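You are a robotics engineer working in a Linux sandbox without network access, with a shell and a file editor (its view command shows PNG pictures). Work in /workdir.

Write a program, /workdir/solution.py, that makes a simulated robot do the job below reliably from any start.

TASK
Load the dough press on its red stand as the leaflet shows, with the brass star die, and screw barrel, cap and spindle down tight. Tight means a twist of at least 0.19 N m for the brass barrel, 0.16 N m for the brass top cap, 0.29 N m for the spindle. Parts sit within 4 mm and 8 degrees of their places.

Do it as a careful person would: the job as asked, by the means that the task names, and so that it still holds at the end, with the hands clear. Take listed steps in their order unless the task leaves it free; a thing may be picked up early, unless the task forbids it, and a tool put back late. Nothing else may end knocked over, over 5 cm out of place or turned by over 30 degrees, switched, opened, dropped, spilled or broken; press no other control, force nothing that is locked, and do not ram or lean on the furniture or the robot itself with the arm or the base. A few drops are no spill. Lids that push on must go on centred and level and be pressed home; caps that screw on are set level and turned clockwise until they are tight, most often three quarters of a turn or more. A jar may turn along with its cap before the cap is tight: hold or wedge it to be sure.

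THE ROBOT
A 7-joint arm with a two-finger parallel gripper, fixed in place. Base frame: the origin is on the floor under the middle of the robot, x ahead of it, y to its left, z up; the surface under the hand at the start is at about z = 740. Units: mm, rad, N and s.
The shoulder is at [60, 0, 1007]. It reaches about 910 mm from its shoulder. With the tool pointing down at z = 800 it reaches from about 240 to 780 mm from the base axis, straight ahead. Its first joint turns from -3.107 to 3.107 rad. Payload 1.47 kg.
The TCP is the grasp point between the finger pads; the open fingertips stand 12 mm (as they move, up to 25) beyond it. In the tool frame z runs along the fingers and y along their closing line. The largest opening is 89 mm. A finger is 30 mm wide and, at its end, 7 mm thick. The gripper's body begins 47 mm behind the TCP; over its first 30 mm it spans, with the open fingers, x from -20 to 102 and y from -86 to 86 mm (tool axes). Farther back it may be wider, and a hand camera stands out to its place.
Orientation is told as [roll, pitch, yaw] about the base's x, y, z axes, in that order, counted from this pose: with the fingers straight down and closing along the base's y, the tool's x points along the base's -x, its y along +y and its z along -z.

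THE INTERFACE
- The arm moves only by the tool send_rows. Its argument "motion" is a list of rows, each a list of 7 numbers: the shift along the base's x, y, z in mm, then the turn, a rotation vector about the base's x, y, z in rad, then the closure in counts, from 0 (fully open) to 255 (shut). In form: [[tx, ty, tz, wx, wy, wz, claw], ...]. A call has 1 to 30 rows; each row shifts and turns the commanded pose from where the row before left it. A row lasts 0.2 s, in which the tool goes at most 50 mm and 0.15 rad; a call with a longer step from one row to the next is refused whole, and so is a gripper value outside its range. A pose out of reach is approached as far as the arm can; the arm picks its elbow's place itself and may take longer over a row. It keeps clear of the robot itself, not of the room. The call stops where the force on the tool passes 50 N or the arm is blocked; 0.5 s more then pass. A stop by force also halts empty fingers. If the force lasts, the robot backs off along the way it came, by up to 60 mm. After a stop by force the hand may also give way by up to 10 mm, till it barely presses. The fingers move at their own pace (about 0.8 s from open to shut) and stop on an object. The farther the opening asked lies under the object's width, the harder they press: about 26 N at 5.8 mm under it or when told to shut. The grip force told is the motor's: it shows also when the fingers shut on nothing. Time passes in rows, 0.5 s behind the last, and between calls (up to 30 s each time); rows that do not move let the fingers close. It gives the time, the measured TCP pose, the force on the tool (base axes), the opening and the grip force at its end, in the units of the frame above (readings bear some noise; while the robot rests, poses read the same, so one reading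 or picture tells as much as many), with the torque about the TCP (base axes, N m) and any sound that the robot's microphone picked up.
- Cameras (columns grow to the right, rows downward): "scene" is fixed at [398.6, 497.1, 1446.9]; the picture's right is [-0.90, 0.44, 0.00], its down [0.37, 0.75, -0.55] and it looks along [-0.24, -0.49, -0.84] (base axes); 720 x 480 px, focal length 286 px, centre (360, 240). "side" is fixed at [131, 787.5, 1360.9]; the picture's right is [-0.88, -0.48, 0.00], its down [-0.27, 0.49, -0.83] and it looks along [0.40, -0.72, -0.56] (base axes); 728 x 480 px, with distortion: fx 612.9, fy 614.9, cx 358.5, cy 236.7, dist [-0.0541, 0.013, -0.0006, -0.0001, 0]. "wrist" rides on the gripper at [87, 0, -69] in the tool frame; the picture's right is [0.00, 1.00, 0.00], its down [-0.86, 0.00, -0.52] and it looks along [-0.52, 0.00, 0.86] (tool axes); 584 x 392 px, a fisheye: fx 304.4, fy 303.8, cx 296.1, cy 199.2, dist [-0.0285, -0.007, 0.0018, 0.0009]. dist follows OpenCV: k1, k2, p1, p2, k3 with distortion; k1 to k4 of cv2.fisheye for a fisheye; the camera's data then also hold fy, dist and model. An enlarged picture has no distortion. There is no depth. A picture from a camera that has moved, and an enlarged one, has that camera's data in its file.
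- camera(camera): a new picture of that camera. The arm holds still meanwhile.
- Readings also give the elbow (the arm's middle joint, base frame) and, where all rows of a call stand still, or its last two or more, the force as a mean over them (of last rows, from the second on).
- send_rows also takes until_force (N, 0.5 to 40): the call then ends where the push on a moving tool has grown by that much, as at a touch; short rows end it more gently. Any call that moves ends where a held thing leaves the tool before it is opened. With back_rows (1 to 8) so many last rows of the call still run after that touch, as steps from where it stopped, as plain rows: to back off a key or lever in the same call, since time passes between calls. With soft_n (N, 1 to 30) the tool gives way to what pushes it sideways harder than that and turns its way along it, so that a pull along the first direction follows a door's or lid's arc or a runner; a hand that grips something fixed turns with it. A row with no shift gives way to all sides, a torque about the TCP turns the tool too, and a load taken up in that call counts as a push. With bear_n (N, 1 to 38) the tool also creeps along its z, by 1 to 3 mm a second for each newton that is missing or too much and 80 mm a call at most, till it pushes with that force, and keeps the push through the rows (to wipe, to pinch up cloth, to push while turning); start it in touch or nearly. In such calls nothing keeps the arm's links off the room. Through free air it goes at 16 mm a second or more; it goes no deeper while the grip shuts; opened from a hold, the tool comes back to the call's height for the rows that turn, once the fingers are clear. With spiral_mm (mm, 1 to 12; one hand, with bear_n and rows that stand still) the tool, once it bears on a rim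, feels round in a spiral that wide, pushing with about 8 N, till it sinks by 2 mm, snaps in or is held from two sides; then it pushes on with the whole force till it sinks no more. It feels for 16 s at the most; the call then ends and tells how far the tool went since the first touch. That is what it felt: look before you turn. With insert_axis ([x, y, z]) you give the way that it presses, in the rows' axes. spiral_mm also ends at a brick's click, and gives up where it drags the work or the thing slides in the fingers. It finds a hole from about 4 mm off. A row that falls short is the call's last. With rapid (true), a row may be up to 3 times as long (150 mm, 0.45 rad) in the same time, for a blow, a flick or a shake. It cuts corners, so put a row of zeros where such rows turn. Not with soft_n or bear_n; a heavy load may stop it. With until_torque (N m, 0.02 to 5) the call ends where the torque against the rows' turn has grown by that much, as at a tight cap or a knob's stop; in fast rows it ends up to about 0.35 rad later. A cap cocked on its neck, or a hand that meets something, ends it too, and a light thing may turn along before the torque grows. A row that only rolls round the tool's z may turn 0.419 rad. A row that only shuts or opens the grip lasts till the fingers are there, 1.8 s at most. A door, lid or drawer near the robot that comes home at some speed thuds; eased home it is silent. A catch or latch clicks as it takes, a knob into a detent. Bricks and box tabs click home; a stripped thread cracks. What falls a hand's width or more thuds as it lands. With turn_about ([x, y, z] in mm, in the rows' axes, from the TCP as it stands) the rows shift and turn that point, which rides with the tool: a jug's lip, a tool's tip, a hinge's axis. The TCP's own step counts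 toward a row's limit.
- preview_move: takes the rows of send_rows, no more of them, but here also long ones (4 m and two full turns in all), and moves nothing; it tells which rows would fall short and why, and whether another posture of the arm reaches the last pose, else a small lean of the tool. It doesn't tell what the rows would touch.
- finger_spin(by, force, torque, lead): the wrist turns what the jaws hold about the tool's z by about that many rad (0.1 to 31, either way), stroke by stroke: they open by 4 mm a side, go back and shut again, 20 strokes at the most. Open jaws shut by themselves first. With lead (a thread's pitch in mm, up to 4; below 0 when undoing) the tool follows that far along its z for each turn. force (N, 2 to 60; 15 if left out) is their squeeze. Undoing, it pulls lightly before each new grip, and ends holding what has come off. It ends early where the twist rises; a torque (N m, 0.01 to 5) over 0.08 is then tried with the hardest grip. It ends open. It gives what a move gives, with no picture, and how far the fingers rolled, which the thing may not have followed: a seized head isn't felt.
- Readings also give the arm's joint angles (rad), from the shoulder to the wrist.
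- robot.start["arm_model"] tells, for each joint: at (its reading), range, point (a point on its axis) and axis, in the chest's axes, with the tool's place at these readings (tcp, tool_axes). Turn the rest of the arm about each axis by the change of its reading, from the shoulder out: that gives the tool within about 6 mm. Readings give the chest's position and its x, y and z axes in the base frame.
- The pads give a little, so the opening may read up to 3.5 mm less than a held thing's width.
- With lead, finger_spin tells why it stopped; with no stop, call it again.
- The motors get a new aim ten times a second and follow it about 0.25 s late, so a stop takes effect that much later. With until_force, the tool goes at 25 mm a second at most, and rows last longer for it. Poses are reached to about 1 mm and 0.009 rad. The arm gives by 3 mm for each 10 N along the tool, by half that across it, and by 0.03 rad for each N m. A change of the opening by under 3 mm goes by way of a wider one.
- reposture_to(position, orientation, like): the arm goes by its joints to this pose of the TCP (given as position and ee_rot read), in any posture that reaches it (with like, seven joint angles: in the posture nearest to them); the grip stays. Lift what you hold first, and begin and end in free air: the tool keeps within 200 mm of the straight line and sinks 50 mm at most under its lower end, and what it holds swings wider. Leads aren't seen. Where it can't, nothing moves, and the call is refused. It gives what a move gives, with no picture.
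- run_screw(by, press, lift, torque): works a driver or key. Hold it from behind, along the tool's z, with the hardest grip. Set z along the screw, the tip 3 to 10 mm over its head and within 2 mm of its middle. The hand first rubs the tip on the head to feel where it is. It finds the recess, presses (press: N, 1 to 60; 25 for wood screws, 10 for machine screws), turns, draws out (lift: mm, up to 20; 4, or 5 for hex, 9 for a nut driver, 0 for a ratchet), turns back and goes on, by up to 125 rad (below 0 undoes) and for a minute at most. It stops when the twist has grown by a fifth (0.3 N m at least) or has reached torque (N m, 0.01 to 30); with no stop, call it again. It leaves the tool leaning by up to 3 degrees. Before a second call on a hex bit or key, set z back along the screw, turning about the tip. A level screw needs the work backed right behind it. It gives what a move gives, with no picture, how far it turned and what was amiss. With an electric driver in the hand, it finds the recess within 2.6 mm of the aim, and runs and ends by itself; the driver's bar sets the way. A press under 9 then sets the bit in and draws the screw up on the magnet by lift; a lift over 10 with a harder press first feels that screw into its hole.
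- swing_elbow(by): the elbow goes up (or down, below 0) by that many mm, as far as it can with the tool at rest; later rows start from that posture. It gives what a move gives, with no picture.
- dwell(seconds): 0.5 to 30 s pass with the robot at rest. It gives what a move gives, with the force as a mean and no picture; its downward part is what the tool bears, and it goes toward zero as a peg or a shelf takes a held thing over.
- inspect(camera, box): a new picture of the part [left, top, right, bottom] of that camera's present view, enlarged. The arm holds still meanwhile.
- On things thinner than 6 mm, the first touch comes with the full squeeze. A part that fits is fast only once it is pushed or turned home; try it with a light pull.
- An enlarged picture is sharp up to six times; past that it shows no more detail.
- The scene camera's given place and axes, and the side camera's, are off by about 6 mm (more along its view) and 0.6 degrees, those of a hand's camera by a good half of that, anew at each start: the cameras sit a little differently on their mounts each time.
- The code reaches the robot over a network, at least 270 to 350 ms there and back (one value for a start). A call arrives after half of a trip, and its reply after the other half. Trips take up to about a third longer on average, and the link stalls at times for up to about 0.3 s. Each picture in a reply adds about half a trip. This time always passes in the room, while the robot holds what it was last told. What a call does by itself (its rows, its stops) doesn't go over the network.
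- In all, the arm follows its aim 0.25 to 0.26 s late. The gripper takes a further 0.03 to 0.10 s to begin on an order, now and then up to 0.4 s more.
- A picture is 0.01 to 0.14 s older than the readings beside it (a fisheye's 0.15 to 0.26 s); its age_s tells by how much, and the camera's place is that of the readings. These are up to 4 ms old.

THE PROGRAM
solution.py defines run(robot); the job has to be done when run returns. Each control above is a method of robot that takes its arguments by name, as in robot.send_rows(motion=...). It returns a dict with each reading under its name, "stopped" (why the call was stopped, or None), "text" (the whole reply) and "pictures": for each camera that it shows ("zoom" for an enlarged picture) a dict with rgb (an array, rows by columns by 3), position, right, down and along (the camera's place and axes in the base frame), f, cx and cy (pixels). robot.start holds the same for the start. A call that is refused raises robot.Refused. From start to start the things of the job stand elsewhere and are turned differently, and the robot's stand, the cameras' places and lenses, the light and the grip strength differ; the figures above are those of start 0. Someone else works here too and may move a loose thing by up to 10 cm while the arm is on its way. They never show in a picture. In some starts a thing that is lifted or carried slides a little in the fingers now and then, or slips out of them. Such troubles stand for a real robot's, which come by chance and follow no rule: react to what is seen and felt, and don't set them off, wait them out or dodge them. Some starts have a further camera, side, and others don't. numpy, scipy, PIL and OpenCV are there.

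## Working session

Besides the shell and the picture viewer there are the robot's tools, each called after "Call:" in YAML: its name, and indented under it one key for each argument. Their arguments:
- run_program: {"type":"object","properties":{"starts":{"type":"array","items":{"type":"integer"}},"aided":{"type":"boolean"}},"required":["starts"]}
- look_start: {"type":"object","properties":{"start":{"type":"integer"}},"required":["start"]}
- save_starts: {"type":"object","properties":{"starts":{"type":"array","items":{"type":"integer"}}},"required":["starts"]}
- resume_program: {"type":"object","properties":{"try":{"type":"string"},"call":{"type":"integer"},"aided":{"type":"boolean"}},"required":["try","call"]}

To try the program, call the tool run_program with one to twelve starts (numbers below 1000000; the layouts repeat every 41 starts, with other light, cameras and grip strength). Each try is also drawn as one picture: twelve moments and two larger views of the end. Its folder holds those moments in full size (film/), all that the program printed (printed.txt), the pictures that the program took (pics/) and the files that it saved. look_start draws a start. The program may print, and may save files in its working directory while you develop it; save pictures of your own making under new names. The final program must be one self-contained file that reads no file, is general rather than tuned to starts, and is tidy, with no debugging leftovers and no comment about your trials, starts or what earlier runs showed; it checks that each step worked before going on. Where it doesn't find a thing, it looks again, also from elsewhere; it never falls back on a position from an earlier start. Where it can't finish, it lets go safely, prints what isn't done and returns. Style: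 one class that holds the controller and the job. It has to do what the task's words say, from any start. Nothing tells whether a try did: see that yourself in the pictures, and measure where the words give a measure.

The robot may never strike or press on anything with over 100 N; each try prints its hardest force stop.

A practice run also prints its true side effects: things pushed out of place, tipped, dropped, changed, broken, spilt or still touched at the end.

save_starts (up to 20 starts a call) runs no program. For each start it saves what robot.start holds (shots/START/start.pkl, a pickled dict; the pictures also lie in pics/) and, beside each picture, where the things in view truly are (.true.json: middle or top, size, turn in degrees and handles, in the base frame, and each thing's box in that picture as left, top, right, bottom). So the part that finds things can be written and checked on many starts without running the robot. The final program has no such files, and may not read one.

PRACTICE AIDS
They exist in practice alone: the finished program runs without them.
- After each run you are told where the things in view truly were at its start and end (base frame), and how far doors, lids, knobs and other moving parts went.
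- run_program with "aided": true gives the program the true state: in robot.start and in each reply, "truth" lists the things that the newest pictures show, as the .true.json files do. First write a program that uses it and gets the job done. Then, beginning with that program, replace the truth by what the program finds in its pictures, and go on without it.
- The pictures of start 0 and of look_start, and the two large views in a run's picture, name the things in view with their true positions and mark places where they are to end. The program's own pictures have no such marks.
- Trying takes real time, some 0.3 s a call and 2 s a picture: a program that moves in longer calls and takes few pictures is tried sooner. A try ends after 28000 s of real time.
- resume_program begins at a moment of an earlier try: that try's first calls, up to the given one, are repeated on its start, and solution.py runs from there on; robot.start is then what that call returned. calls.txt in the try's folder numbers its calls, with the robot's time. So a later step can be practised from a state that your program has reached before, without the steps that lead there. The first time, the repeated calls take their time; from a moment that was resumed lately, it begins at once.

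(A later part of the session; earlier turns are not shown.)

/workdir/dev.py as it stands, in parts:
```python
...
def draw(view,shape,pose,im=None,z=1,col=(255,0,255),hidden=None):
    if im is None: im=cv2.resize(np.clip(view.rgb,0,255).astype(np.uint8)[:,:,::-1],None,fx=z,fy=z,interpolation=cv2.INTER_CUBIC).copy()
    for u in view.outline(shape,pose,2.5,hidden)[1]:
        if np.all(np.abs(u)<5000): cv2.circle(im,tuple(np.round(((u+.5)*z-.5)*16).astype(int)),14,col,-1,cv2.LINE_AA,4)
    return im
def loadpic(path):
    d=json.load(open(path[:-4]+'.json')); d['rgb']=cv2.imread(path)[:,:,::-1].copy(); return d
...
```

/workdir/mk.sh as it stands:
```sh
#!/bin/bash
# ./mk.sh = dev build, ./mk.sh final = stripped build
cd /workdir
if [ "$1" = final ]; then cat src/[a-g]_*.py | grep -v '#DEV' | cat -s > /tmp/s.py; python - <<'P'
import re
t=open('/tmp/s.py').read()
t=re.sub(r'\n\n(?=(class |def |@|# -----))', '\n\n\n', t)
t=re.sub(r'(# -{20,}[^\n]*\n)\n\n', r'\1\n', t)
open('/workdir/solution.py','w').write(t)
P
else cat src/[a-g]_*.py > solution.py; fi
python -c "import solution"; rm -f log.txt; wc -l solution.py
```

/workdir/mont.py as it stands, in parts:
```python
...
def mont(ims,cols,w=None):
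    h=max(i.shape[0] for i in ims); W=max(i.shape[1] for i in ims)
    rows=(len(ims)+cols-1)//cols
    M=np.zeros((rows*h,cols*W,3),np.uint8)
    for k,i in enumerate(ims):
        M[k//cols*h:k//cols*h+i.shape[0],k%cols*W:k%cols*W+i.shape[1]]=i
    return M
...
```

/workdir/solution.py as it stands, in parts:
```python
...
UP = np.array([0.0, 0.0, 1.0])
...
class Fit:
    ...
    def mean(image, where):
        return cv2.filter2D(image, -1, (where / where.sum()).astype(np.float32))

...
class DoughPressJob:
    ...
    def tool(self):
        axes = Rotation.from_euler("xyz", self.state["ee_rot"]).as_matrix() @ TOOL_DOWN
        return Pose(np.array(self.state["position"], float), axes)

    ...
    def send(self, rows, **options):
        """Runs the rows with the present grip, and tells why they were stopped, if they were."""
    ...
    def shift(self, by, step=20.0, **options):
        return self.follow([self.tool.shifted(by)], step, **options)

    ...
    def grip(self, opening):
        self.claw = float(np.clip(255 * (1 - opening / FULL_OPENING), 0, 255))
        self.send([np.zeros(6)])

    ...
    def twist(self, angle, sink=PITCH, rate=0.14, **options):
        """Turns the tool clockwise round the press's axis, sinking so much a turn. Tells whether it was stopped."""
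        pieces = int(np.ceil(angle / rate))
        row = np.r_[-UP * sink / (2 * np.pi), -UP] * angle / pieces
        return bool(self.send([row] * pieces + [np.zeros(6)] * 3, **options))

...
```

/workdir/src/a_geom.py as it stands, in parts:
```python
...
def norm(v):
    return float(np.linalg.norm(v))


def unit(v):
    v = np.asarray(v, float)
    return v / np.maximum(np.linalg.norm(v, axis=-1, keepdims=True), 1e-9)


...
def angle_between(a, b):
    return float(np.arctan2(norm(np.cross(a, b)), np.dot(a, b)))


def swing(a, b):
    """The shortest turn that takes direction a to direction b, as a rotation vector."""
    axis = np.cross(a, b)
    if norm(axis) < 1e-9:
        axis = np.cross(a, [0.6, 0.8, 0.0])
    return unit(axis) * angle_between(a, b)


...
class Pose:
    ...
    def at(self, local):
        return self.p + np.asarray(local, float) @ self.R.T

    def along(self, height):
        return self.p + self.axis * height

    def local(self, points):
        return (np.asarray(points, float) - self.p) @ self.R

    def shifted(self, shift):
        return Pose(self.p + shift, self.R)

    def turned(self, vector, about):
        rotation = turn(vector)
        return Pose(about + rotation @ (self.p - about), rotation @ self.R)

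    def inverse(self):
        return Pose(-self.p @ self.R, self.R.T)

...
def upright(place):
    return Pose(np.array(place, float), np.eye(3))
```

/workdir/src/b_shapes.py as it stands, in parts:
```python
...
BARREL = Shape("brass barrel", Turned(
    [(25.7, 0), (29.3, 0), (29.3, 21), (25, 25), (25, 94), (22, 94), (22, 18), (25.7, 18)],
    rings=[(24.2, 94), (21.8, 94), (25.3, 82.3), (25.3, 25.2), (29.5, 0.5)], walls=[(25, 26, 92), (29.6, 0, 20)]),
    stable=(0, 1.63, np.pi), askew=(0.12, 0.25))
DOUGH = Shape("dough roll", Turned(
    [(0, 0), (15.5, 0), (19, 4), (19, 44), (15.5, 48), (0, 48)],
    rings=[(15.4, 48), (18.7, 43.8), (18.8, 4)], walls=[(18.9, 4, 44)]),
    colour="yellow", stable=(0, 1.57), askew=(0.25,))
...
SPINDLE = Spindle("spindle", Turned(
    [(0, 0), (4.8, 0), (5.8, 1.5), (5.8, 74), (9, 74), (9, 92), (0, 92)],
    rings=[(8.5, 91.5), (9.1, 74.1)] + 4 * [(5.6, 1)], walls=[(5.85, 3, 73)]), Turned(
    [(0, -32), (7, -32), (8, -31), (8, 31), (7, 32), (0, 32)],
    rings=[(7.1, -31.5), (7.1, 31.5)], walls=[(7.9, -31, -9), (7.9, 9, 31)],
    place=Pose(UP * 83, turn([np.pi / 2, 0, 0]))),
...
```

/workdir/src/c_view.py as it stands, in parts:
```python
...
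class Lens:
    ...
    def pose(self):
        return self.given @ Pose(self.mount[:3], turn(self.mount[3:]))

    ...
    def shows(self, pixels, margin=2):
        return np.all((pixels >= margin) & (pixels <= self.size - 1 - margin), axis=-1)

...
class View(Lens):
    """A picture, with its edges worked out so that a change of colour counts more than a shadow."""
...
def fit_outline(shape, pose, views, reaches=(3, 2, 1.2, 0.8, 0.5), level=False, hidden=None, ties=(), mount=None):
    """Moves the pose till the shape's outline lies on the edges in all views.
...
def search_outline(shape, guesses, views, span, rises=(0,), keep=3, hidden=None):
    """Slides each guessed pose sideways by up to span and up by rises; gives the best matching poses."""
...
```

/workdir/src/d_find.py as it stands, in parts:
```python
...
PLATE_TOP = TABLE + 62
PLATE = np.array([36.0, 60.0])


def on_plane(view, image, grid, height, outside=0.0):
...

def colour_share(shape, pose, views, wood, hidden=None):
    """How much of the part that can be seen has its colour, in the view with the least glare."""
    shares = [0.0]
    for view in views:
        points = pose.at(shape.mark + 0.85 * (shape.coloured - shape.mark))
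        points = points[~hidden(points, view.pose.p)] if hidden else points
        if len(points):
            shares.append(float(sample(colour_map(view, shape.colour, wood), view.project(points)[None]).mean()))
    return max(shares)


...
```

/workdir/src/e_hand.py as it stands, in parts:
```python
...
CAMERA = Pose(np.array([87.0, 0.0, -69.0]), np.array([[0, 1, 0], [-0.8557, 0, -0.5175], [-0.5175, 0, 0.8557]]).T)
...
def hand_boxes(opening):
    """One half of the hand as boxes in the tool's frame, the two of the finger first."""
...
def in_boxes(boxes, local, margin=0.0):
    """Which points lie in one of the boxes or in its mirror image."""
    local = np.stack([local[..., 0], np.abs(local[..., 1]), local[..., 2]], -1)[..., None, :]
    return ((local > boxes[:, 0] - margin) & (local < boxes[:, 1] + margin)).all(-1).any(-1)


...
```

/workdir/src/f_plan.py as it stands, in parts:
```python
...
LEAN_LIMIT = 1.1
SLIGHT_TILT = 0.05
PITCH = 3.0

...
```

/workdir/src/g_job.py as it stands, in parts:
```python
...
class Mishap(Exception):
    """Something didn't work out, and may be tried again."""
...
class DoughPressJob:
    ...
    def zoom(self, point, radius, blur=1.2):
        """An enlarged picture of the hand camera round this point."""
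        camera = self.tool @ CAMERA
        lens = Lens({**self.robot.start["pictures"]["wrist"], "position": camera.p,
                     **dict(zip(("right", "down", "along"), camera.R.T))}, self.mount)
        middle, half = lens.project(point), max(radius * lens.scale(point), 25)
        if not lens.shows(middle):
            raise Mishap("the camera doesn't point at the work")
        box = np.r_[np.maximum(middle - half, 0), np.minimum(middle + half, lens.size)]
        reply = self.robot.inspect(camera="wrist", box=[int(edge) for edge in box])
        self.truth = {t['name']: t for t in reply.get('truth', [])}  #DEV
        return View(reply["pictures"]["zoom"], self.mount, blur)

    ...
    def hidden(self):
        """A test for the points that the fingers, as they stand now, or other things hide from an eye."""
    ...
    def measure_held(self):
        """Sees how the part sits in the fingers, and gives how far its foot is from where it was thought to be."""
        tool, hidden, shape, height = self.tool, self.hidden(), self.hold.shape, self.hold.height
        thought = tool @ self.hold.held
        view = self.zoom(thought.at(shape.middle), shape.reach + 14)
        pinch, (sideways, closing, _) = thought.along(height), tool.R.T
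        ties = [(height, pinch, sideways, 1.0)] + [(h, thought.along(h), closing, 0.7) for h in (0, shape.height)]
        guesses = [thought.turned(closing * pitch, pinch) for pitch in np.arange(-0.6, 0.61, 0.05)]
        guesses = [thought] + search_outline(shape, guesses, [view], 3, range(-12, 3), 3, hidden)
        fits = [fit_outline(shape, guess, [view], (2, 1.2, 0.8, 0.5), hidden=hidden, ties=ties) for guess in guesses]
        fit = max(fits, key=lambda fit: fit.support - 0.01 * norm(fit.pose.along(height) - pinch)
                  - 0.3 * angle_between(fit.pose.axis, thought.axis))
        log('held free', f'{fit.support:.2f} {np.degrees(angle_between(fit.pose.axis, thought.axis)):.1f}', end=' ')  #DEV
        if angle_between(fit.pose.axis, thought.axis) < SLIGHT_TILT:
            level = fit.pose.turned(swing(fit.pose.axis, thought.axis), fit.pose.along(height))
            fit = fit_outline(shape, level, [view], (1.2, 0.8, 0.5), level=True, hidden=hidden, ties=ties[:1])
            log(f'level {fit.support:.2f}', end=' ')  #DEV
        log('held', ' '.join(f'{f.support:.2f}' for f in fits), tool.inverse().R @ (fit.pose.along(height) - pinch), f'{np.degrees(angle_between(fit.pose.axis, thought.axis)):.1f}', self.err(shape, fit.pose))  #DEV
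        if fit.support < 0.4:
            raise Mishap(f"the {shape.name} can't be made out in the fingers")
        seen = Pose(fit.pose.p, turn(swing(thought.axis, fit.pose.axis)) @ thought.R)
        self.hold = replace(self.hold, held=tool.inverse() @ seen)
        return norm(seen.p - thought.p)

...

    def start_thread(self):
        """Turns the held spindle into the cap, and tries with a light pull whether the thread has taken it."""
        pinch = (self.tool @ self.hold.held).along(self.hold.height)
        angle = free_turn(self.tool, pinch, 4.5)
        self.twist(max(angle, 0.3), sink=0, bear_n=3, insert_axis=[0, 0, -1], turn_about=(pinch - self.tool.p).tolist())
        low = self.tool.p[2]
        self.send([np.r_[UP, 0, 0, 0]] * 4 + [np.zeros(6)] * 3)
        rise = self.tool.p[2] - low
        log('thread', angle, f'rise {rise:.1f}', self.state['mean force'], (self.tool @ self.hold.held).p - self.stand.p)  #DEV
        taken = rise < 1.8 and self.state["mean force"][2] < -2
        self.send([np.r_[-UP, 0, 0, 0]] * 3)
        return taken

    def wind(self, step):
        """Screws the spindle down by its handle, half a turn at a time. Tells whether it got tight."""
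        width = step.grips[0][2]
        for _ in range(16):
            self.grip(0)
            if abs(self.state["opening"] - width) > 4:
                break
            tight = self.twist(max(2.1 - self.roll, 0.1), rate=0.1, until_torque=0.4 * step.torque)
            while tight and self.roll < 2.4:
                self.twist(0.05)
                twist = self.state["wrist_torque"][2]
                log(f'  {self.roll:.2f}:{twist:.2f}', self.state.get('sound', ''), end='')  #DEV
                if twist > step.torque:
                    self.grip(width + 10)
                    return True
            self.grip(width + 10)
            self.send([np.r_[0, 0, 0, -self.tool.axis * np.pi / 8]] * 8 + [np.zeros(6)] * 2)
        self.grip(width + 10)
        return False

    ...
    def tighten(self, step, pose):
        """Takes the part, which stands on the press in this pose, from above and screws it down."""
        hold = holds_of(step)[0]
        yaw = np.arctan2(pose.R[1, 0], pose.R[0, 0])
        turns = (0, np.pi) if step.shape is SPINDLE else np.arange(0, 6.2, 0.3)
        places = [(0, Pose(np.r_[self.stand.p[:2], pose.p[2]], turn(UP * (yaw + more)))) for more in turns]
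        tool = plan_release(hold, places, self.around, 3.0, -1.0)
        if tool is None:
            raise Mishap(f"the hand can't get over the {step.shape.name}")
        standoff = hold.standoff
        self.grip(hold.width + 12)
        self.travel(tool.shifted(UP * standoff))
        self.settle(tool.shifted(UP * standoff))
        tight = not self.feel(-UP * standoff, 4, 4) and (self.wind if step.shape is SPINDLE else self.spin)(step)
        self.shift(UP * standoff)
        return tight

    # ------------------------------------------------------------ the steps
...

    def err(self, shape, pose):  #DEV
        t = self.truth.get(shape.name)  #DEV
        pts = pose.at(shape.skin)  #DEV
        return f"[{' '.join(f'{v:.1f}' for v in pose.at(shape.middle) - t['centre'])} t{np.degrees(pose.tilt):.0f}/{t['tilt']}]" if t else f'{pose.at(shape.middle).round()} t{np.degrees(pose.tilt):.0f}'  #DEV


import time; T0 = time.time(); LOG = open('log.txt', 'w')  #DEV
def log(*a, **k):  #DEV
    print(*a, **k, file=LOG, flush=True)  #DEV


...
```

View /workdir/runs/024_start2/film.png

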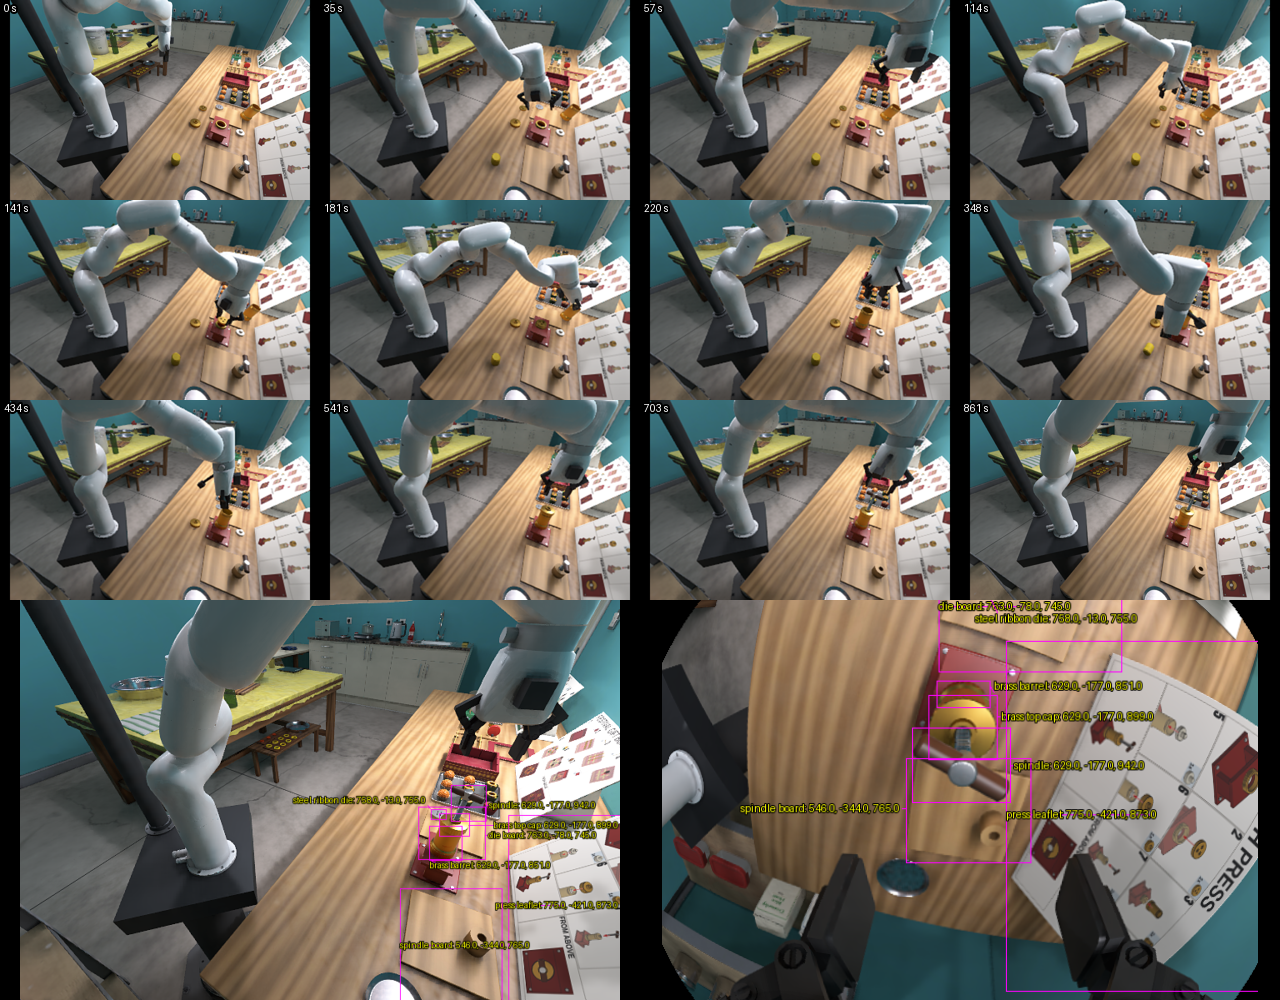

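```bash
cd /workdir && cat zm.py mont.py; grep -n "inspect" runs/024_start2/calls.txt | cut -c1-100 | sed -n 28,50p; ls runs/024_start2/pics | grep png | sed -n 30,50p; for s in 0 1 2; do tail -2 runs/024_start$s/log.txt | head -1 | cut -c150-; done
```

```text
import cv2,glob,sys
from mont import mont
r=sys.argv[1]; f=[x for x in sorted(glob.glob(f'runs/{r}*/pics/*.png')) if '/000_' not in x]
a=int(sys.argv[2]) if len(sys.argv)>2 else 0; b=int(sys.argv[3]) if len(sys.argv)>3 else 999
f=f[a:b]; ims=[]
for x in f:
    i=cv2.imread(x); s=400/max(i.shape[:2]); i=cv2.resize(i,None,fx=s,fy=s,interpolation=cv2.INTER_AREA); cv2.putText(i,x.split('/')[-1][:3],(3,15),0,.5,(0,255,255),1); ims.append(i)
cv2.imwrite('v/m1.png',mont(ims,min(5,len(ims)))); print(len(f))
import pickle,cv2,numpy as np,sys
def mont(ims,cols,w=None):
    h=max(i.shape[0] for i in ims); W=max(i.shape[1] for i in ims)
    rows=(len(ims)+cols-1)//cols
    M=np.zeros((rows*h,cols*W,3),np.uint8)
    for k,i in enumerate(ims):
        M[k//cols*h:k//cols*h+i.shape[0],k%cols*W:k%cols*W+i.shape[1]]=i
    return M
if __name__=='__main__':
    cam=sys.argv[1]; ims=[]
    for s in sys.argv[2:]:
        d=pickle.load(open(f'shots/{s}/start.pkl','rb'))
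        if cam not in d['pictures']: continue
        im=d['pictures'][cam]['rgb'][:,:,::-1].copy(); cv2.putText(im,s,(5,25),0,0.9,(0,255,255),2); ims.append(im)
    cv2.imwrite('v/m.png',mont(ims,2 if len(ims)<=4 else 3))
72:72 179.3 s inspect
80:80 196.0 s inspect
88:88 213.7 s inspect
90:90 219.8 s inspect
100:100 311.7 s inspect
102:102 317.9 s inspect
104:104 321.8 s inspect
106:106 328.1 s inspect
109:109 335.2 s inspect
120:120 355.2 s inspect
122:122 361.6 s inspect
124:124 368.9 s inspect
126:126 375.5 s inspect
128:128 379.6 s inspect
130:130 385.9 s inspect
133:133 393.3 s inspect
142:142 412.6 s inspect
144:144 416.0 s inspect
153:153 438.2 s inspect
155:155 444.4 s inspect
157:157 447.4 s inspect
159:159 453.7 s inspect
162:162 460.3 s inspect
087_zoom.png
090_zoom.png
100_zoom.png
109_zoom.png
112_zoom.png
124_zoom.png
126_zoom.png
128_zoom.png
131_zoom.png
134_zoom.png
146_zoom.png
148_zoom.png
151_zoom.png
153_zoom.png
155_zoom.png
157_zoom.png
161_zoom.png
171_zoom.png
173_zoom.png
183_zoom.png
185_zoom.png
7:0.28   1.52:0.33   1.57:0.34   1.62:0.37   1.67:0.39   1.72:0.41 on press spindle [-0.19  0.39  0.21] tilt 0.6 sup 0.84 col 0.55 [-0.4 -0.0 -0.3 t1/0]
7:0.33   1.62:0.37   1.67:0.35   1.72:0.39   1.77:0.41 on press spindle [0.2  0.85 0.21] tilt 1.1 sup 0.83 col 0.57 [-0.1 1.1 0.2 t1/0]
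1:0.22   2.05:0.23   2.10:0.23   2.15:0.24   2.19:0.47 on press spindle [ 0.07 -0.02  0.08] tilt 0.2 sup 0.84 col 0.59 [0.2 -0.4 0.6 t0/0]
```

```bash
cd /workdir && tail -42 runs/024_start2/calls.txt | cut -c1-160; cat x_spin.py | head -50
```

```text
267 767.1 s send_rows
268 769.0 s send_rows
269 775.8 s send_rows
270 777.6 s send_rows
271 778.8 s send_rows
272 781.6 s send_rows
273 783.3 s send_rows
274 790.1 s send_rows
275 791.9 s send_rows
276 793.1 s send_rows
277 795.9 s send_rows
278 797.8 s send_rows
279 804.6 s send_rows
280 806.4 s send_rows
281 807.6 s send_rows
282 810.4 s send_rows
283 812.1 s send_rows
284 819.0 s send_rows
285 820.6 s send_rows
286 822.2 s send_rows
287 823.8 s send_rows
288 825.4 s send_rows
289 827.0 s send_rows
290 828.6 s send_rows
291 830.2 s send_rows
292 831.8 s send_rows
293 833.4 s send_rows
294 835.0 s send_rows
295 836.6 s send_rows
296 838.2 s send_rows
297 839.8 s send_rows
298 841.4 s send_rows
299 843.0 s send_rows
300 844.6 s send_rows
301 846.2 s send_rows
302 847.4 s send_rows
303 849.0 s send_rows
304 852.0 s send_rows
305 852.3 s inspect
306 858.3 s send_rows
307 858.6 s inspect
308 860.8 s send_rows

def run(robot):
    global VERBOSE; VERBOSE=0
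    np.set_printoptions(suppress=True, precision=3, linewidth=200)
    robot.start['pictures']={'wrist':robot.camera(camera='wrist')['pictures']['wrist']}
    j=DoughPressJob(robot); j.grip(80)
    j.mount[:]=[-0.03,-1.09,-2.46,0,0,0]; j.mount[:],p,R=MOUNT
    j.stand=Pose(np.array(p),np.array(R)); N=j.stand.p
    j.shift(UP*50)
    def show(tag): print(tag,j.state['position'],'j7',round(j.roll,2),'F',j.state['wrist_force'],'T',j.state['wrist_torque'],j.state['opening'],(j.state['stopped'] or '')[:50],j.state.get('sound',''))
    print(j.state["joints allow a turn about the tool's z of"],j.state['joint angles'],j.state['elbow'])
    #(by=300); print(j.state["joint angles"],j.state["elbow"],j.state["text"][:200],j.state['t'])
    for st in STEPS[:5]: j.loaded[st.shape]=upright(j.stand.along(st.home))
    j.map_terrain(); j.rough=np.zeros((801,801),np.float32); j.search([SPINDLE],[np.array([690.,-55,740])])
    print(j.state['joint angles'],j.state['elbow'])
    j.pick(STEPS[5]); j.set_on(STEPS[5])
    print(j.state['joint angles'],j.state['elbow'])
    show('start')
    def roll(by,rate=.3,**o):
        n=int(np.ceil(abs(by)/rate)); a=by/n
        ax=-UP
        return j.send([np.r_[ax*max(a,0)*3/(2*np.pi),ax*a]]*n+[np.zeros(6)]*2,**o)
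    j.zoom(N+UP*110,20)
    roll(2.4-j.roll,bear_n=3); show('first')
    j.zoom(N+UP*110,20)
    j.send([np.r_[0,0,1,0,0,0]]*4+[np.zeros(6)]*3); show('pull'); print(j.state.get('mean force'))
    if j.state['mean force'][2]>-2: return
    j.send([np.r_[0,0,-1,0,0,0]]*3+[np.zeros(6)]*3); show('back')
    for k in range(14):
        j.grip(74); z=j.tool.p[2]
        if k==0: j.settle(Pose(np.r_[N[:2],z],tool_axes(yaw_and_lean(j.tool.R)[0])))
        j.send([np.r_[0,0,0,UP*np.pi/8]]*8+[np.zeros(6)]*2); j.grip(0); show('regrip')
        if j.state['opening']<55: break
        s=roll(np.pi,.2,until_torque=.15); show('stroke')
        if s: break
    for k in range(8):
        roll(.03,.03); show('nudge')
        if abs(j.state['wrist_torque'][2])>.5: break
    j.grip(78); j.shift(UP*40)
    j.zoom(N+UP*110,60)
MOUNT= [[-0.03361927359777217, -1.0857311350582175, -2.464392213406401, 0.0005090692250775355, -0.0024245374543272425, -0.007520153017152715], [620.0239000996016, 120.40960808662244, 802.488834117782], [[0.9987147234316935, 0.050684328946490255, 0.0], [-0.050684328946490255, 0.9987147234316935, 0.0], [0.0, 0.0, 1.0]]]
```

```bash
cd /workdir && python - <<'EOF'
import cv2
from mont import mont
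fs=['024_start2/pics/157','024_start2/pics/161','024_start2/pics/171','024_start2/pics/173']
import glob
print([f[-12:-9] for f in sorted(glob.glob('runs/024_start2/pics/*zoom.png'))])
print([f[-12:-9] for f in sorted(glob.glob('runs/024_start0/pics/*zoom.png'))])
EOF
grep -n inspect runs/024_start0/calls.txt | sed -n 24,42p | tr '\n' ' '
```

```text
['005', '008', '010', '013', '015', '018', '020', '023', '025', '028', '030', '033', '035', '038', '040', '043', '045', '048', '050', '053', '056', '060', '069', '079', '082', '084', '087', '090', '100', '109', '112', '124', '126', '128', '131', '134', '146', '148', '151', '153', '155', '157', '161', '171', '173', '183', '185', '187', '189', '193', '201', '210', '212', '214', '216', '220', '228', '237', '239', '250', '252', '254', '256', '259', '268', '281', '283', '345', '347']
['005', '008', '010', '013', '015', '018', '020', '023', '025', '028', '030', '033', '035', '038', '040', '043', '045', '048', '050', '053', '055', '059', '069', '079', '081', '084', '086', '090', '101', '103', '112', '115', '118', '129', '131', '140', '142', '154', '156', '158', '161', '164', '173', '181', '184', '186', '188', '191', '200', '210', '212', '214', '216', '220', '228', '237', '239', '250', '252', '254', '256', '259', '268', '281', '283', '346', '348']
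63:63 155.1 s inspect 65:65 161.3 s inspect 67:67 164.3 s inspect 69:69 170.6 s inspect 72:72 182.8 s inspect 81:81 205.2 s inspect 83:83 207.9 s inspect 91:91 223.5 s inspect 93:93 229.8 s inspect 96:96 238.8 s inspect 105:105 259.9 s inspect 107:107 262.5 s inspect 115:115 281.3 s inspect 117:117 287.6 s inspect 127:127 376.2 s inspect 129:129 382.4 s inspect 131:131 385.9 s inspect 133:133 392.2 s inspect 136:136 399.6 s inspect 
```

```bash
cd /workdir && cat src/[a-g]_*.py > solution.py && cat >> solution.py <<'EOF'


def run(robot):
    np.set_printoptions(suppress=True, precision=3, linewidth=200)
    j = DoughPressJob(robot); j.claw = 255.0
    print(list(j.state), j.roll, j.state['opening'])
    j.grip(0)
    j.twist(max(2.1 - j.roll, 0.1), rate=0.1, until_torque=0.16)
    def show():
        T = [j.state['wrist_torque'][2]]
        for _ in range(3):
            j.send([np.zeros(6)]); T.append(j.state['wrist_torque'][2])
        print(f'{j.roll:.2f}', T, j.state['wrist_force'], j.state['position'], j.state['opening'], j.state.get('sound', ''))
        return np.mean(T)
    show()
    for k in range(40):
        if j.roll > 2.35:
            j.grip(74); j.send([np.r_[0, 0, 0, -j.tool.axis * np.pi / 8]] * 8 + [np.zeros(6)] * 2); j.grip(0); print('regrip'); show()
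        j.twist(0.08)
        if show() > 1.0: break
    print('undo')
    for k in range(14):
        j.send([np.r_[0, 0, 0, UP * 0.06]] + [np.zeros(6)] * 2); show()
    j.grip(74); j.shift(UP * 40)
EOF
```

```text
(no output)
```

Call:
resume_program:
  try: "024_start2"
  call: 283
  aided: true

```text
start 2: the program ran to its end; ended at 1022 s after 230 calls; force stops 0; side effects: none; picture: runs/025_start2/film.png
truly, at the start (base frame, mm): brass star die middle [656.0, 13.0, 746.0], turned 22.0 degrees; dough roll middle [360.0, -264.0, 764.0], turned 154.0 degrees; white piston middle [745.0, -210.0, 753.0], turned -55.0 degrees; brass barrel middle [867.0, -129.0, 792.0], turned -161.0 degrees; brass top cap middle [546.0, -91.0, 752.0], turned -113.0 degrees; spindle middle [581.0, -372.0, 796.0], turned -128.0 degrees
truly, at the end (base frame, mm): brass star die middle [630.0, -177.0, 816.0], turned 26.0 degrees; dough roll middle [626.0, -172.0, 910.0], turned -122.0 degrees; white piston middle [858.0, -124.0, 759.0], turned 33.0 degrees; brass barrel middle [629.0, -177.0, 851.0], turned -126.0 degrees; brass top cap middle [546.0, -91.0, 752.0], turned -113.0 degrees; spindle middle [581.0, -372.0, 796.0], turned -128.0 degrees; spindle board middle [546.0, -344.0, 765.0], turned -128.0 degrees; press leaflet middle [775.0, -421.0, 873.0], turned -133.0 degrees; die board middle [763.0, -78.0, 745.0], turned -135.0 degrees; steel ribbon die middle [758.0, -13.0, 755.0], turned -135.0 degrees; steel saucer middle [382.0, -417.0, 746.0], turned 45.0 degrees; cup of fried rings middle [886.0, 19.0, 760.0], turned -80.0 degrees; orange laddu middle [834.0, 71.0, 763.0], turned 139.0 degrees; cup of fried coils middle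 [938.0, -33.0, 760.0], turned 61.0 degrees
-0.9, -0.3] [621.5, -242.7, 956.9] 0.0 
0.76 [0.03, 0.01, -0.01, -0.02] [0.4, 0.3, -0.8] [621.7, -242.5, 956.9] 0.0 
0.83 [0.01, 0.01, 0.01, 0.01] [-0.4, -0.9, -0.7] [621.9, -242.2, 956.8] 0.0 
0.92 [0.0, 0.01, -0.05, 0.02] [-0.7, -0.4, 0.4] [622.0, -241.8, 956.8] 0.0 
1.00 [-0.02, -0.03, 0.01, 0.01] [-0.5, 0.7, -0.1] [622.0, -242.1, 956.9] 0.0 
1.08 [0.02, 0.02, 0.02, 0.02] [0.5, -0.4, 0.0] [621.8, -242.1, 956.7] 0.0 
1.15 [-0.02, 0.01, 0.01, 0.01] [0.4, 0.3, 1.3] [621.9, -242.0, 956.7] 0.0 
1.23 [0.02, -0.01, -0.01, 0.03] [0.4, -0.1, 0.0] [621.9, -241.8, 956.6] 0.0 
1.32 [-0.01, 0.01, -0.02, 0.02] [0.7, 0.0, -0.2] [621.7, -241.9, 957.2] 0.0 
1.40 [-0.01, 0.0, 0.0, 0.03] [-0.4, 0.1, -0.2] [621.8, -241.8, 957.1] 0.0 
1.48 [0.02, -0.01, -0.01, -0.02] [-0.5, 0.2, -0.3] [621.8, -241.5, 957.1] 0.0 
1.55 [0.0, -0.01, 0.0, -0.02] [-0.6, -0.6, 0.1] [621.7, -242.4, 957.3] 0.0 
1.64 [0.0, -0.03, -0.01, 0.0] [0.7, -0.3, 0.2] [621.6, -242.4, 957.0] 0.0 
1.72 [0.0, -0.03, -0.03, -0.04] [-0.5, 0.4, -0.4] [621.8, -241.7, 956.8] 0.0 
1.80 [0.0, 0.0, -0.01, -0.01] [0.9, -0.4, -0.5] [621.5, -242.2, 956.8] 0.0 
1.88 [-0.04, 0.05, -0.03, -0.02] [0.8, 0.8, -0.2] [621.4, -242.3, 956.8] 0.0 
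1.96 [-0.03, 0.04, -0.02, 0.0] [0.5, -0.3, -1.3] [621.5, -242.2, 956.8] 0.0 
2.04 [0.01, 0.0, 0.01, -0.02] [0.3, -0.3, -0.8] [621.6, -242.0, 957.1] 0.0 
2.13 [-0.01, -0.01, 0.0, 0.03] [0.5, 0.4, -0.3] [621.7, -241.7, 957.0] 0.0 
undo
2.07 [-0.02, -0.01, 0.0, -0.01] [0.4, -0.3, -0.3] [621.6, -241.8, 957.0] 0.0 
2.01 [-0.01, -0.01, -0.02, 0.01] [-0.4, -0.5, -0.8] [621.6, -241.9, 957.0] 0.0 
1.94 [0.04, 0.01, -0.01, 0.02] [-0.3, -1.0, 0.3] [621.6, -242.0, 957.0] 0.0 
1.88 [0.05, 0.0, -0.01, 0.0] [0.1, 0.1, -0.1] [621.6, -242.1, 957.2] 0.0 
1.83 [0.02, 0.03, -0.01, 0.01] [-0.1, -0.1, 0.3] [621.6, -242.5, 956.4] 0.0 
1.77 [0.02, 0.02, -0.03, -0.04] [0.2, 0.2, -1.0] [621.6, -242.5, 956.4] 0.0 
1.71 [0.0, -0.01, 0.03, -0.03] [-0.1, -0.3, -0.4] [621.5, -242.2, 956.5] 0.0 
1.64 [-0.01, 0.02, 0.0, -0.02] [-0.4, -0.2, -0.5] [621.4, -242.3, 956.5] 0.0 
1.58 [0.02, 0.03, -0.02, 0.03] [-0.9, 0.1, -0.1] [621.5, -242.5, 956.9] 0.0 
1.52 [0.01, -0.04, 0.01, 0.0] [-0.1, 0.0, 0.3] [621.5, -242.6, 957.0] 0.0 
1.46 [0.02, 0.01, -0.02, 0.0] [0.6, -0.6, 0.1] [621.5, -242.5, 957.0] 0.0 
1.40 [-0.01, 0.01, 0.01, 0.0] [0.4, 0.5, -0.2] [621.5, -242.6, 957.0] 0.0 
1.34 [-0.02, -0.01, -0.02, 0.01] [-0.8, 0.3, 0.0] [621.4, -242.6, 956.8] 0.0 
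1.28 [-0.01, -0.01, -0.01, 0.02] [0.2, -0.5, 0.5] [621.4, -242.3, 956.7] 0.0
```

```bash
cd /workdir && python - <<'EOF'
import cv2
from mont import mont
ims=[]
for f in ['024_start2/pics/171','024_start2/pics/173','024_start0/pics/101','024_start0/pics/129','024_start0/pics/131','024_start0/pics/200']:
    i=cv2.imread(f'runs/{f}_zoom.png'); s=420/max(i.shape[:2]); ims.append(cv2.resize(i,None,fx=s,fy=s,interpolation=cv2.INTER_AREA))
cv2.imwrite('v/m1.png',mont(ims,3))
EOF
```

```text
(no output)
```

View /workdir/v/m1.png

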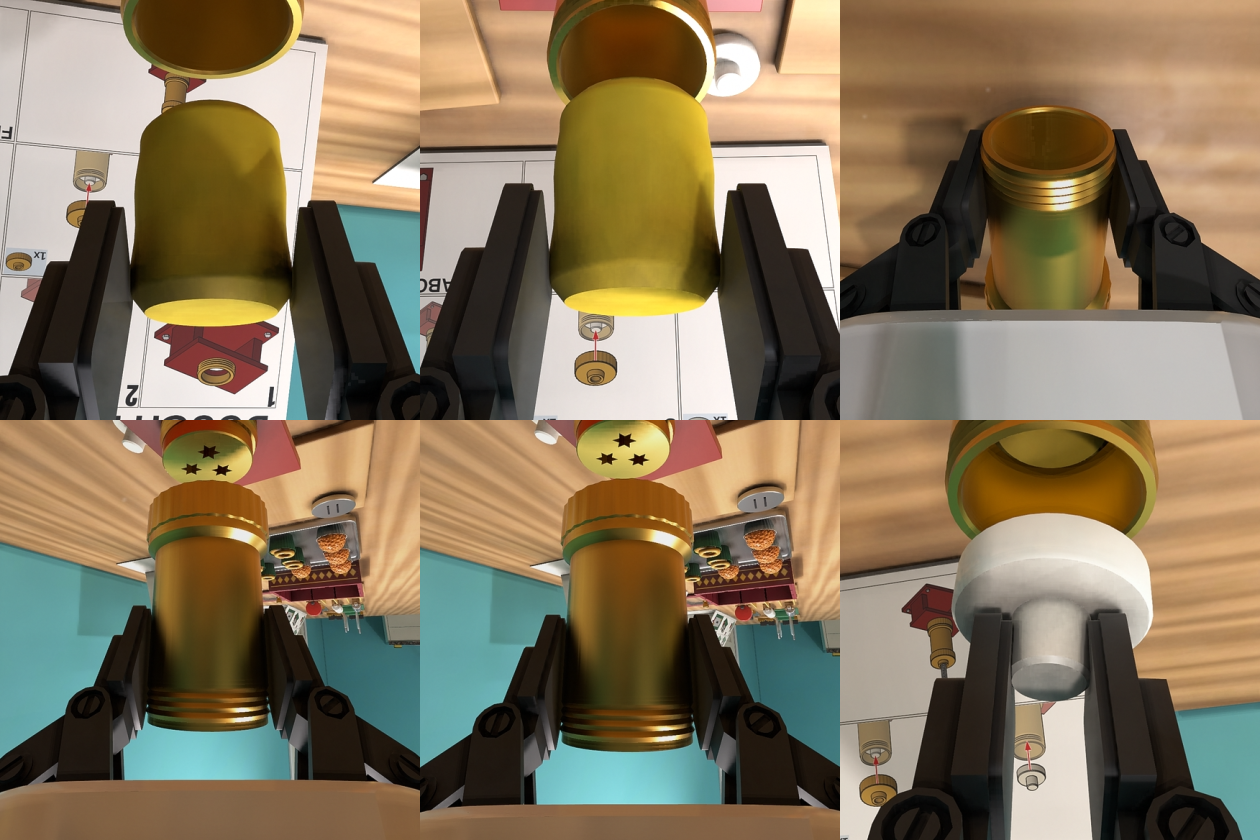

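```bash
cd /workdir && ./mk.sh && ls runs/024_start2/pics | grep 171; cat runs/024_start2/pics/171_zoom.json | cut -c1-600; cat > t3.py <<'EOF'
from dev import *
mount=np.array([-0.88,-0.19,2.9,0,0,0])
ims=[]
for n in ('171',):
    pic=loadpic(f'runs/024_start2/pics/{n}_zoom.png'); v=View(pic,mount)
    tool=v.given@CAMERA.inverse(); print(tool.p,tool.axis)
    # stand: 629.09 -177.38
    g=upright([629.09,-177.38,0]); 
    best=[]
    for z in np.arange(905,935,1.):
        g=upright([629.09,-177.38,z]); f=fit_outline(DOUGH,g,[v],(2,1.2,.8,.5),level=True,ties=[(41,g.along(41),tool.R[:,0],1.)]); best.append((f.support,z,f.pose))
    best.sort(key=lambda b:-b[0]); print([(round(b[0],2),b[1],b[2].p) for b in best[:3]])
    z=802.+94+14+9.6+1
    ims.append(draw(v,DOUGH,upright([629.09,-177.38,z])))
    ims.append(draw(v,DOUGH,best[0][2]))
cv2.imwrite('v/m1.png',mont([cv2.resize(i,None,fx=.9,fy=.9) for i in ims],2))
EOF
python t3.py
```

```text
1505 solution.py
171_zoom.json
171_zoom.png
{"position": [526.1, -118.9, 995.7], "right": [0.4991, 0.8665, 0.0037], "down": [0.4166, -0.2437, 0.8758], "along": [0.7598, -0.4356, -0.4826], "f": 752.1, "cx": 290.5, "cy": 179.9, "age_s": 0.249}
[ 621.308 -173.672  979.405] [ 0.435 -0.247 -0.866]
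[(0.51, np.float64(927.0), array([ 630.809, -177.698,  925.394])), (0.5, np.float64(930.0), array([ 629.775, -176.587,  930.455])), (0.5, np.float64(932.0), array([ 630.134, -176.911,  930.365]))]
```

View /workdir/v/m1.png

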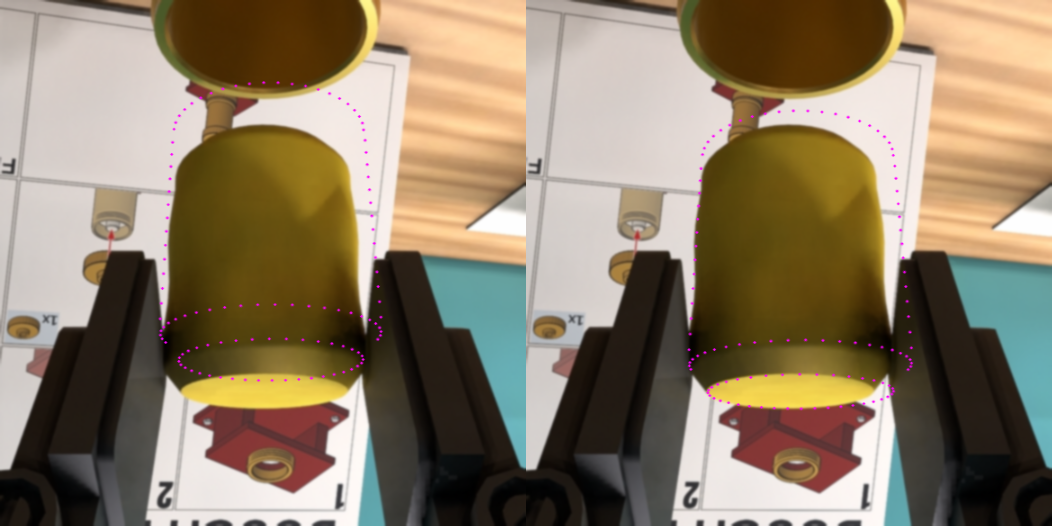

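```bash
cd /workdir && python - <<'EOF'
p='/workdir/src/b_shapes.py'; t=open(p).read()
t=t.replace("rings=[(15.4, 48), (18.7, 43.8), (18.8, 4)]","rings=[(15.4, 48), (18.7, 43.8), (18.8, 4), (15.4, 0)]")
open(p,'w').write(t)
p='/workdir/src/d_find.py'; t=open(p).read()
t=t.replace('''def colour_share(''','''def fit_held(shape, thought, height, tool, view, hidden):
    """The part's pose in the fingers. It may have slid between the pads, and pitched about their closing line.

    One picture tells its distance poorly, so a slide across the fingers is believed only where it clearly shows.
    """
    pinch, (sideways, closing, _) = thought.along(height), tool.R.T
    between = [(h, thought.along(h), closing, 0.7) for h in (0, shape.height)]
    pitched = [thought.turned(closing * pitch, pinch) for pitch in np.arange(-0.6, 0.61, 0.05)]

    def best(guesses, ties, keep):
        guesses = [thought] + search_outline(shape, guesses, [view], 4, range(-18, 4), keep, hidden)
        fits = [fit_outline(shape, guess, [view], (2, 1.2, 0.8, 0.5), hidden=hidden, ties=ties) for guess in guesses]
        return max(fits, key=lambda fit: fit.support - 0.005 * norm(fit.pose.along(height) - pinch)
                   - 0.3 * angle_between(fit.pose.axis, thought.axis))

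    ties = between + [(height, pinch, sideways, 1.0)]
    fit = best(pitched, ties, 3)
    log(f'held tied {fit.support:.2f} {np.degrees(angle_between(fit.pose.axis, thought.axis)):.1f}', end=' ')  #DEV
    if fit.support < 0.88:
        slid = best([pose.shifted(sideways * by) for pose in pitched for by in range(-15, 16, 5)], between, 8)
        log(f'slid {slid.support:.2f} {np.degrees(angle_between(slid.pose.axis, thought.axis)):.1f} {(slid.pose.along(height) - pinch) @ sideways:.1f}', end=' ')  #DEV
        if slid.support > fit.support + 0.06 and abs((slid.pose.along(height) - pinch) @ sideways) > 2:
            return slid
    if angle_between(fit.pose.axis, thought.axis) < SLIGHT_TILT:
        guess = fit.pose.turned(swing(fit.pose.axis, thought.axis), fit.pose.along(height))
        level = fit_outline(shape, guess, [view], (1.2, 0.8, 0.5), level=True, hidden=hidden, ties=ties[2:])
        log(f'level {level.support:.2f}', end=' ')  #DEV
        if level.support > fit.support - 0.04:
            return level
    return fit


def colour_share(''')
t=t.replace("PLATE = np.array([36.0, 60.0])\n","PLATE = np.array([36.0, 60.0])\nSLIGHT_TILT = 0.05\n")
open(p,'w').write(t)
p='/workdir/src/f_plan.py'; t=open(p).read()
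t=t.replace("SLIGHT_TILT = 0.05\n","")
open(p,'w').write(t)
p='/workdir/src/g_job.py'; t=open(p).read()
a=t.index("        tool, hidden, shape, height = self.tool, self.hidden(), self.hold.shape"); b=t.index("        if fit.support < 0.4:\n            raise Mishap(f\"the {shape.name} can't be made out")
t=t[:a]+'''        tool, shape = self.tool, self.hold.shape
        thought = tool @ self.hold.held
        view = self.zoom(thought.at(shape.middle), shape.reach + 18)
        fit = fit_held(shape, thought, self.hold.height, tool, view, self.hidden())
        keep('held', shape=shape.name, thought=(thought.p, thought.R), height=self.hold.height, tool=(tool.p, tool.R), pic=self.pic, mount=self.mount.copy(), opening=self.state['opening'], truth=self.truth.get(shape.name))  #DEV
        log('->', tool.inverse().R @ (fit.pose.along(self.hold.height) - thought.along(self.hold.height)), f'{np.degrees(angle_between(fit.pose.axis, thought.axis)):.1f}', self.err(shape, fit.pose))  #DEV
'''+t[b:]
t=t.replace('''        return View(reply["pictures"]["zoom"], self.mount, blur)''','''        self.pic = reply["pictures"]["zoom"]  #DEV
        return View(reply["pictures"]["zoom"], self.mount, blur)''')
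t=t.replace("def log(*a, **k):  #DEV","""KEPT = count()  #DEV
def keep(kind, **d):  #DEV
    import pickle; pickle.dump(d, open(f'{kind}_{next(KEPT):03}.pkl', 'wb'))  #DEV
def log(*a, **k):  #DEV""")
open(p,'w').write(t)
EOF
cat > t3.py <<'EOF'
from dev import *
log=lambda *a,**k: print(*a,**k)
ims=[]
def hid(tool,opening):
    fingers=hand_boxes(opening)[:3]
    def test(points,eye):
        sight = points[:, None] + unit(eye - points)[:, None] * np.arange(0.0, 70.0, 3.0)[:, None]
        return in_boxes(fingers, tool.local(sight), 1.0).any(1)
    return test
for run,n,shape,h,xy,z,mount,op in (('024_start2','171',DOUGH,41,(629.09,-177.38),923.2,[-0.88,-0.19,2.9,0,0,0],37.4),('024_start0','129',BARREL,72,(569.75,269.59),None,[-1.52,1.18,-4.86,0,0,0],49.2)):
    pic=loadpic(f'runs/{run}/pics/{n}_zoom.png'); v=View(pic,np.array(mount,float))
    tool=v.given@CAMERA.inverse(); print(tool.p,tool.axis)
    z=z or 802+20+14+18.8+0
    g=upright([*xy,z]); print(tool.local(g.along(h)))
    t0=time.time(); f=fit_held(shape,g,h,tool,v,hid(tool,op)); print(f.support,f.pose.at(shape.middle)-g.at(shape.middle),np.degrees(f.pose.tilt),time.time()-t0)
    ims.append(draw(v,shape,f.pose))
cv2.imwrite('v/m1.png',mont([cv2.resize(i,None,fx=.9,fy=.9) for i in ims],2))
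EOF
python t3.py; rm -f log.txt
```

```text
[ 621.308 -173.672  979.405] [ 0.435 -0.247 -0.866]
[ 0.154  0.615 17.467]
0.859375 [10.715 -7.132  0.215] 1.0045661652417615 0.9628231525421143
[563.16  257.348 923.414] [ 0.353  0.61  -0.709]
[-12.244   0.361   7.398]
0.7526838779449463 [ 1.604  2.472 -7.168] 5.7971777162645655 1.4829788208007812
```

View /workdir/v/m1.png

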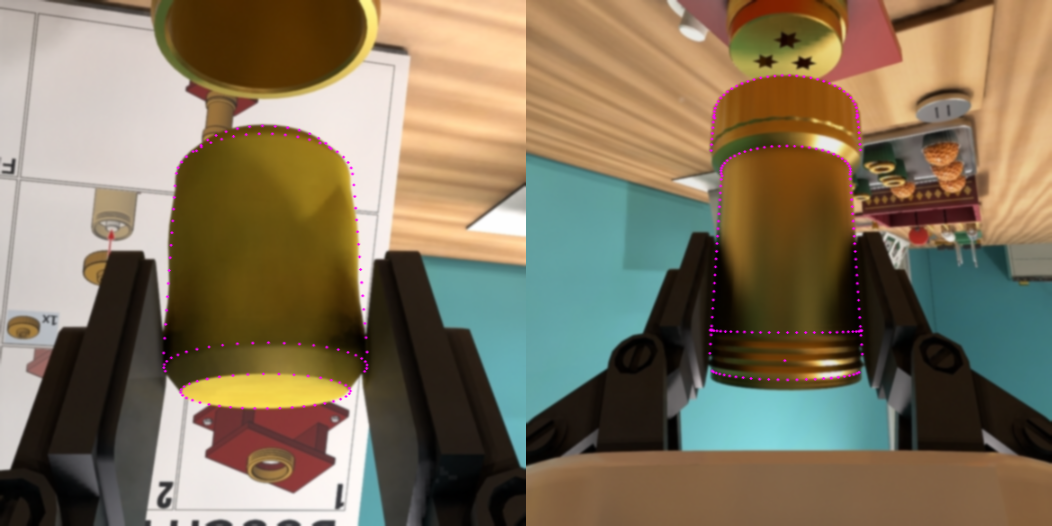

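```bash
cd /workdir && python - <<'EOF'
p='/workdir/src/g_job.py'; t=open(p).read()
old=t[t.index("                self.twist(0.05)\n"):t.index("                    self.grip(width + 10)\n                    return True")]
t=t.replace(old,'''                self.twist(0.05)
                log(f'  {self.roll:.2f}:{self.state["wrist_torque"][2]:.2f}', self.state.get('sound', ''), end='')  #DEV
                if self.state["wrist_torque"][2] > step.torque and self.steady_twist() > step.torque - 0.01:
''')
t=t.replace('''    def start_thread(self):''','''    def steady_twist(self):
        """The twist that the resting hand bears, from several readings."""
        readings = []
        for _ in range(5):
            self.send([np.zeros(6)])
            readings.append(self.state["wrist_torque"][2])
        log(' steady', readings, end='')  #DEV
        return float(np.mean(readings))

    def start_thread(self):''')
t=t.replace('''        self.shift(UP * standoff)
        return tight
''','''        if PROBE: self.probe(step, hold)  #DEV
        self.shift(UP * standoff)
        return tight
''')
t=t.replace('''    def err(self, shape, pose):  #DEV''','''    def probe(self, step, hold):  #DEV
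        self.grip(hold.width + 10)  #DEV
        if step.shape is SPINDLE and self.roll > 0: self.send([np.r_[0, 0, 0, -self.tool.axis * np.pi / 8]] * 8 + [np.zeros(6)] * 2)  #DEV
        elif self.roll > 1.5: self.send([np.r_[0, 0, 0, -self.tool.axis * np.pi / 8]] * 4 + [np.zeros(6)] * 2)  #DEV
        self.grip(0); log('\\nPROBE', step.shape.name, self.state['opening'], self.state['grip_force'])  #DEV
        for k in range(26 if step.shape is SPINDLE else 7):  #DEV
            log(f'  {self.roll:.3f}', end=''); T = self.steady_twist(); log(f' {T:.3f}', self.state.get('sound', ''))  #DEV
            if T > 0.9: break  #DEV
            self.twist(0.025 if k < 6 else 0.1); log(self.state.get('sound', ''), end='')  #DEV
        self.grip(hold.width + 10)  #DEV

    def err(self, shape, pose):  #DEV''')
t=t.replace("KEPT = count()  #DEV","PROBE = True  #DEV\nKEPT = count()  #DEV")
open(p,'w').write(t)
EOF
./mk.sh
```

```text
1552 solution.py
```

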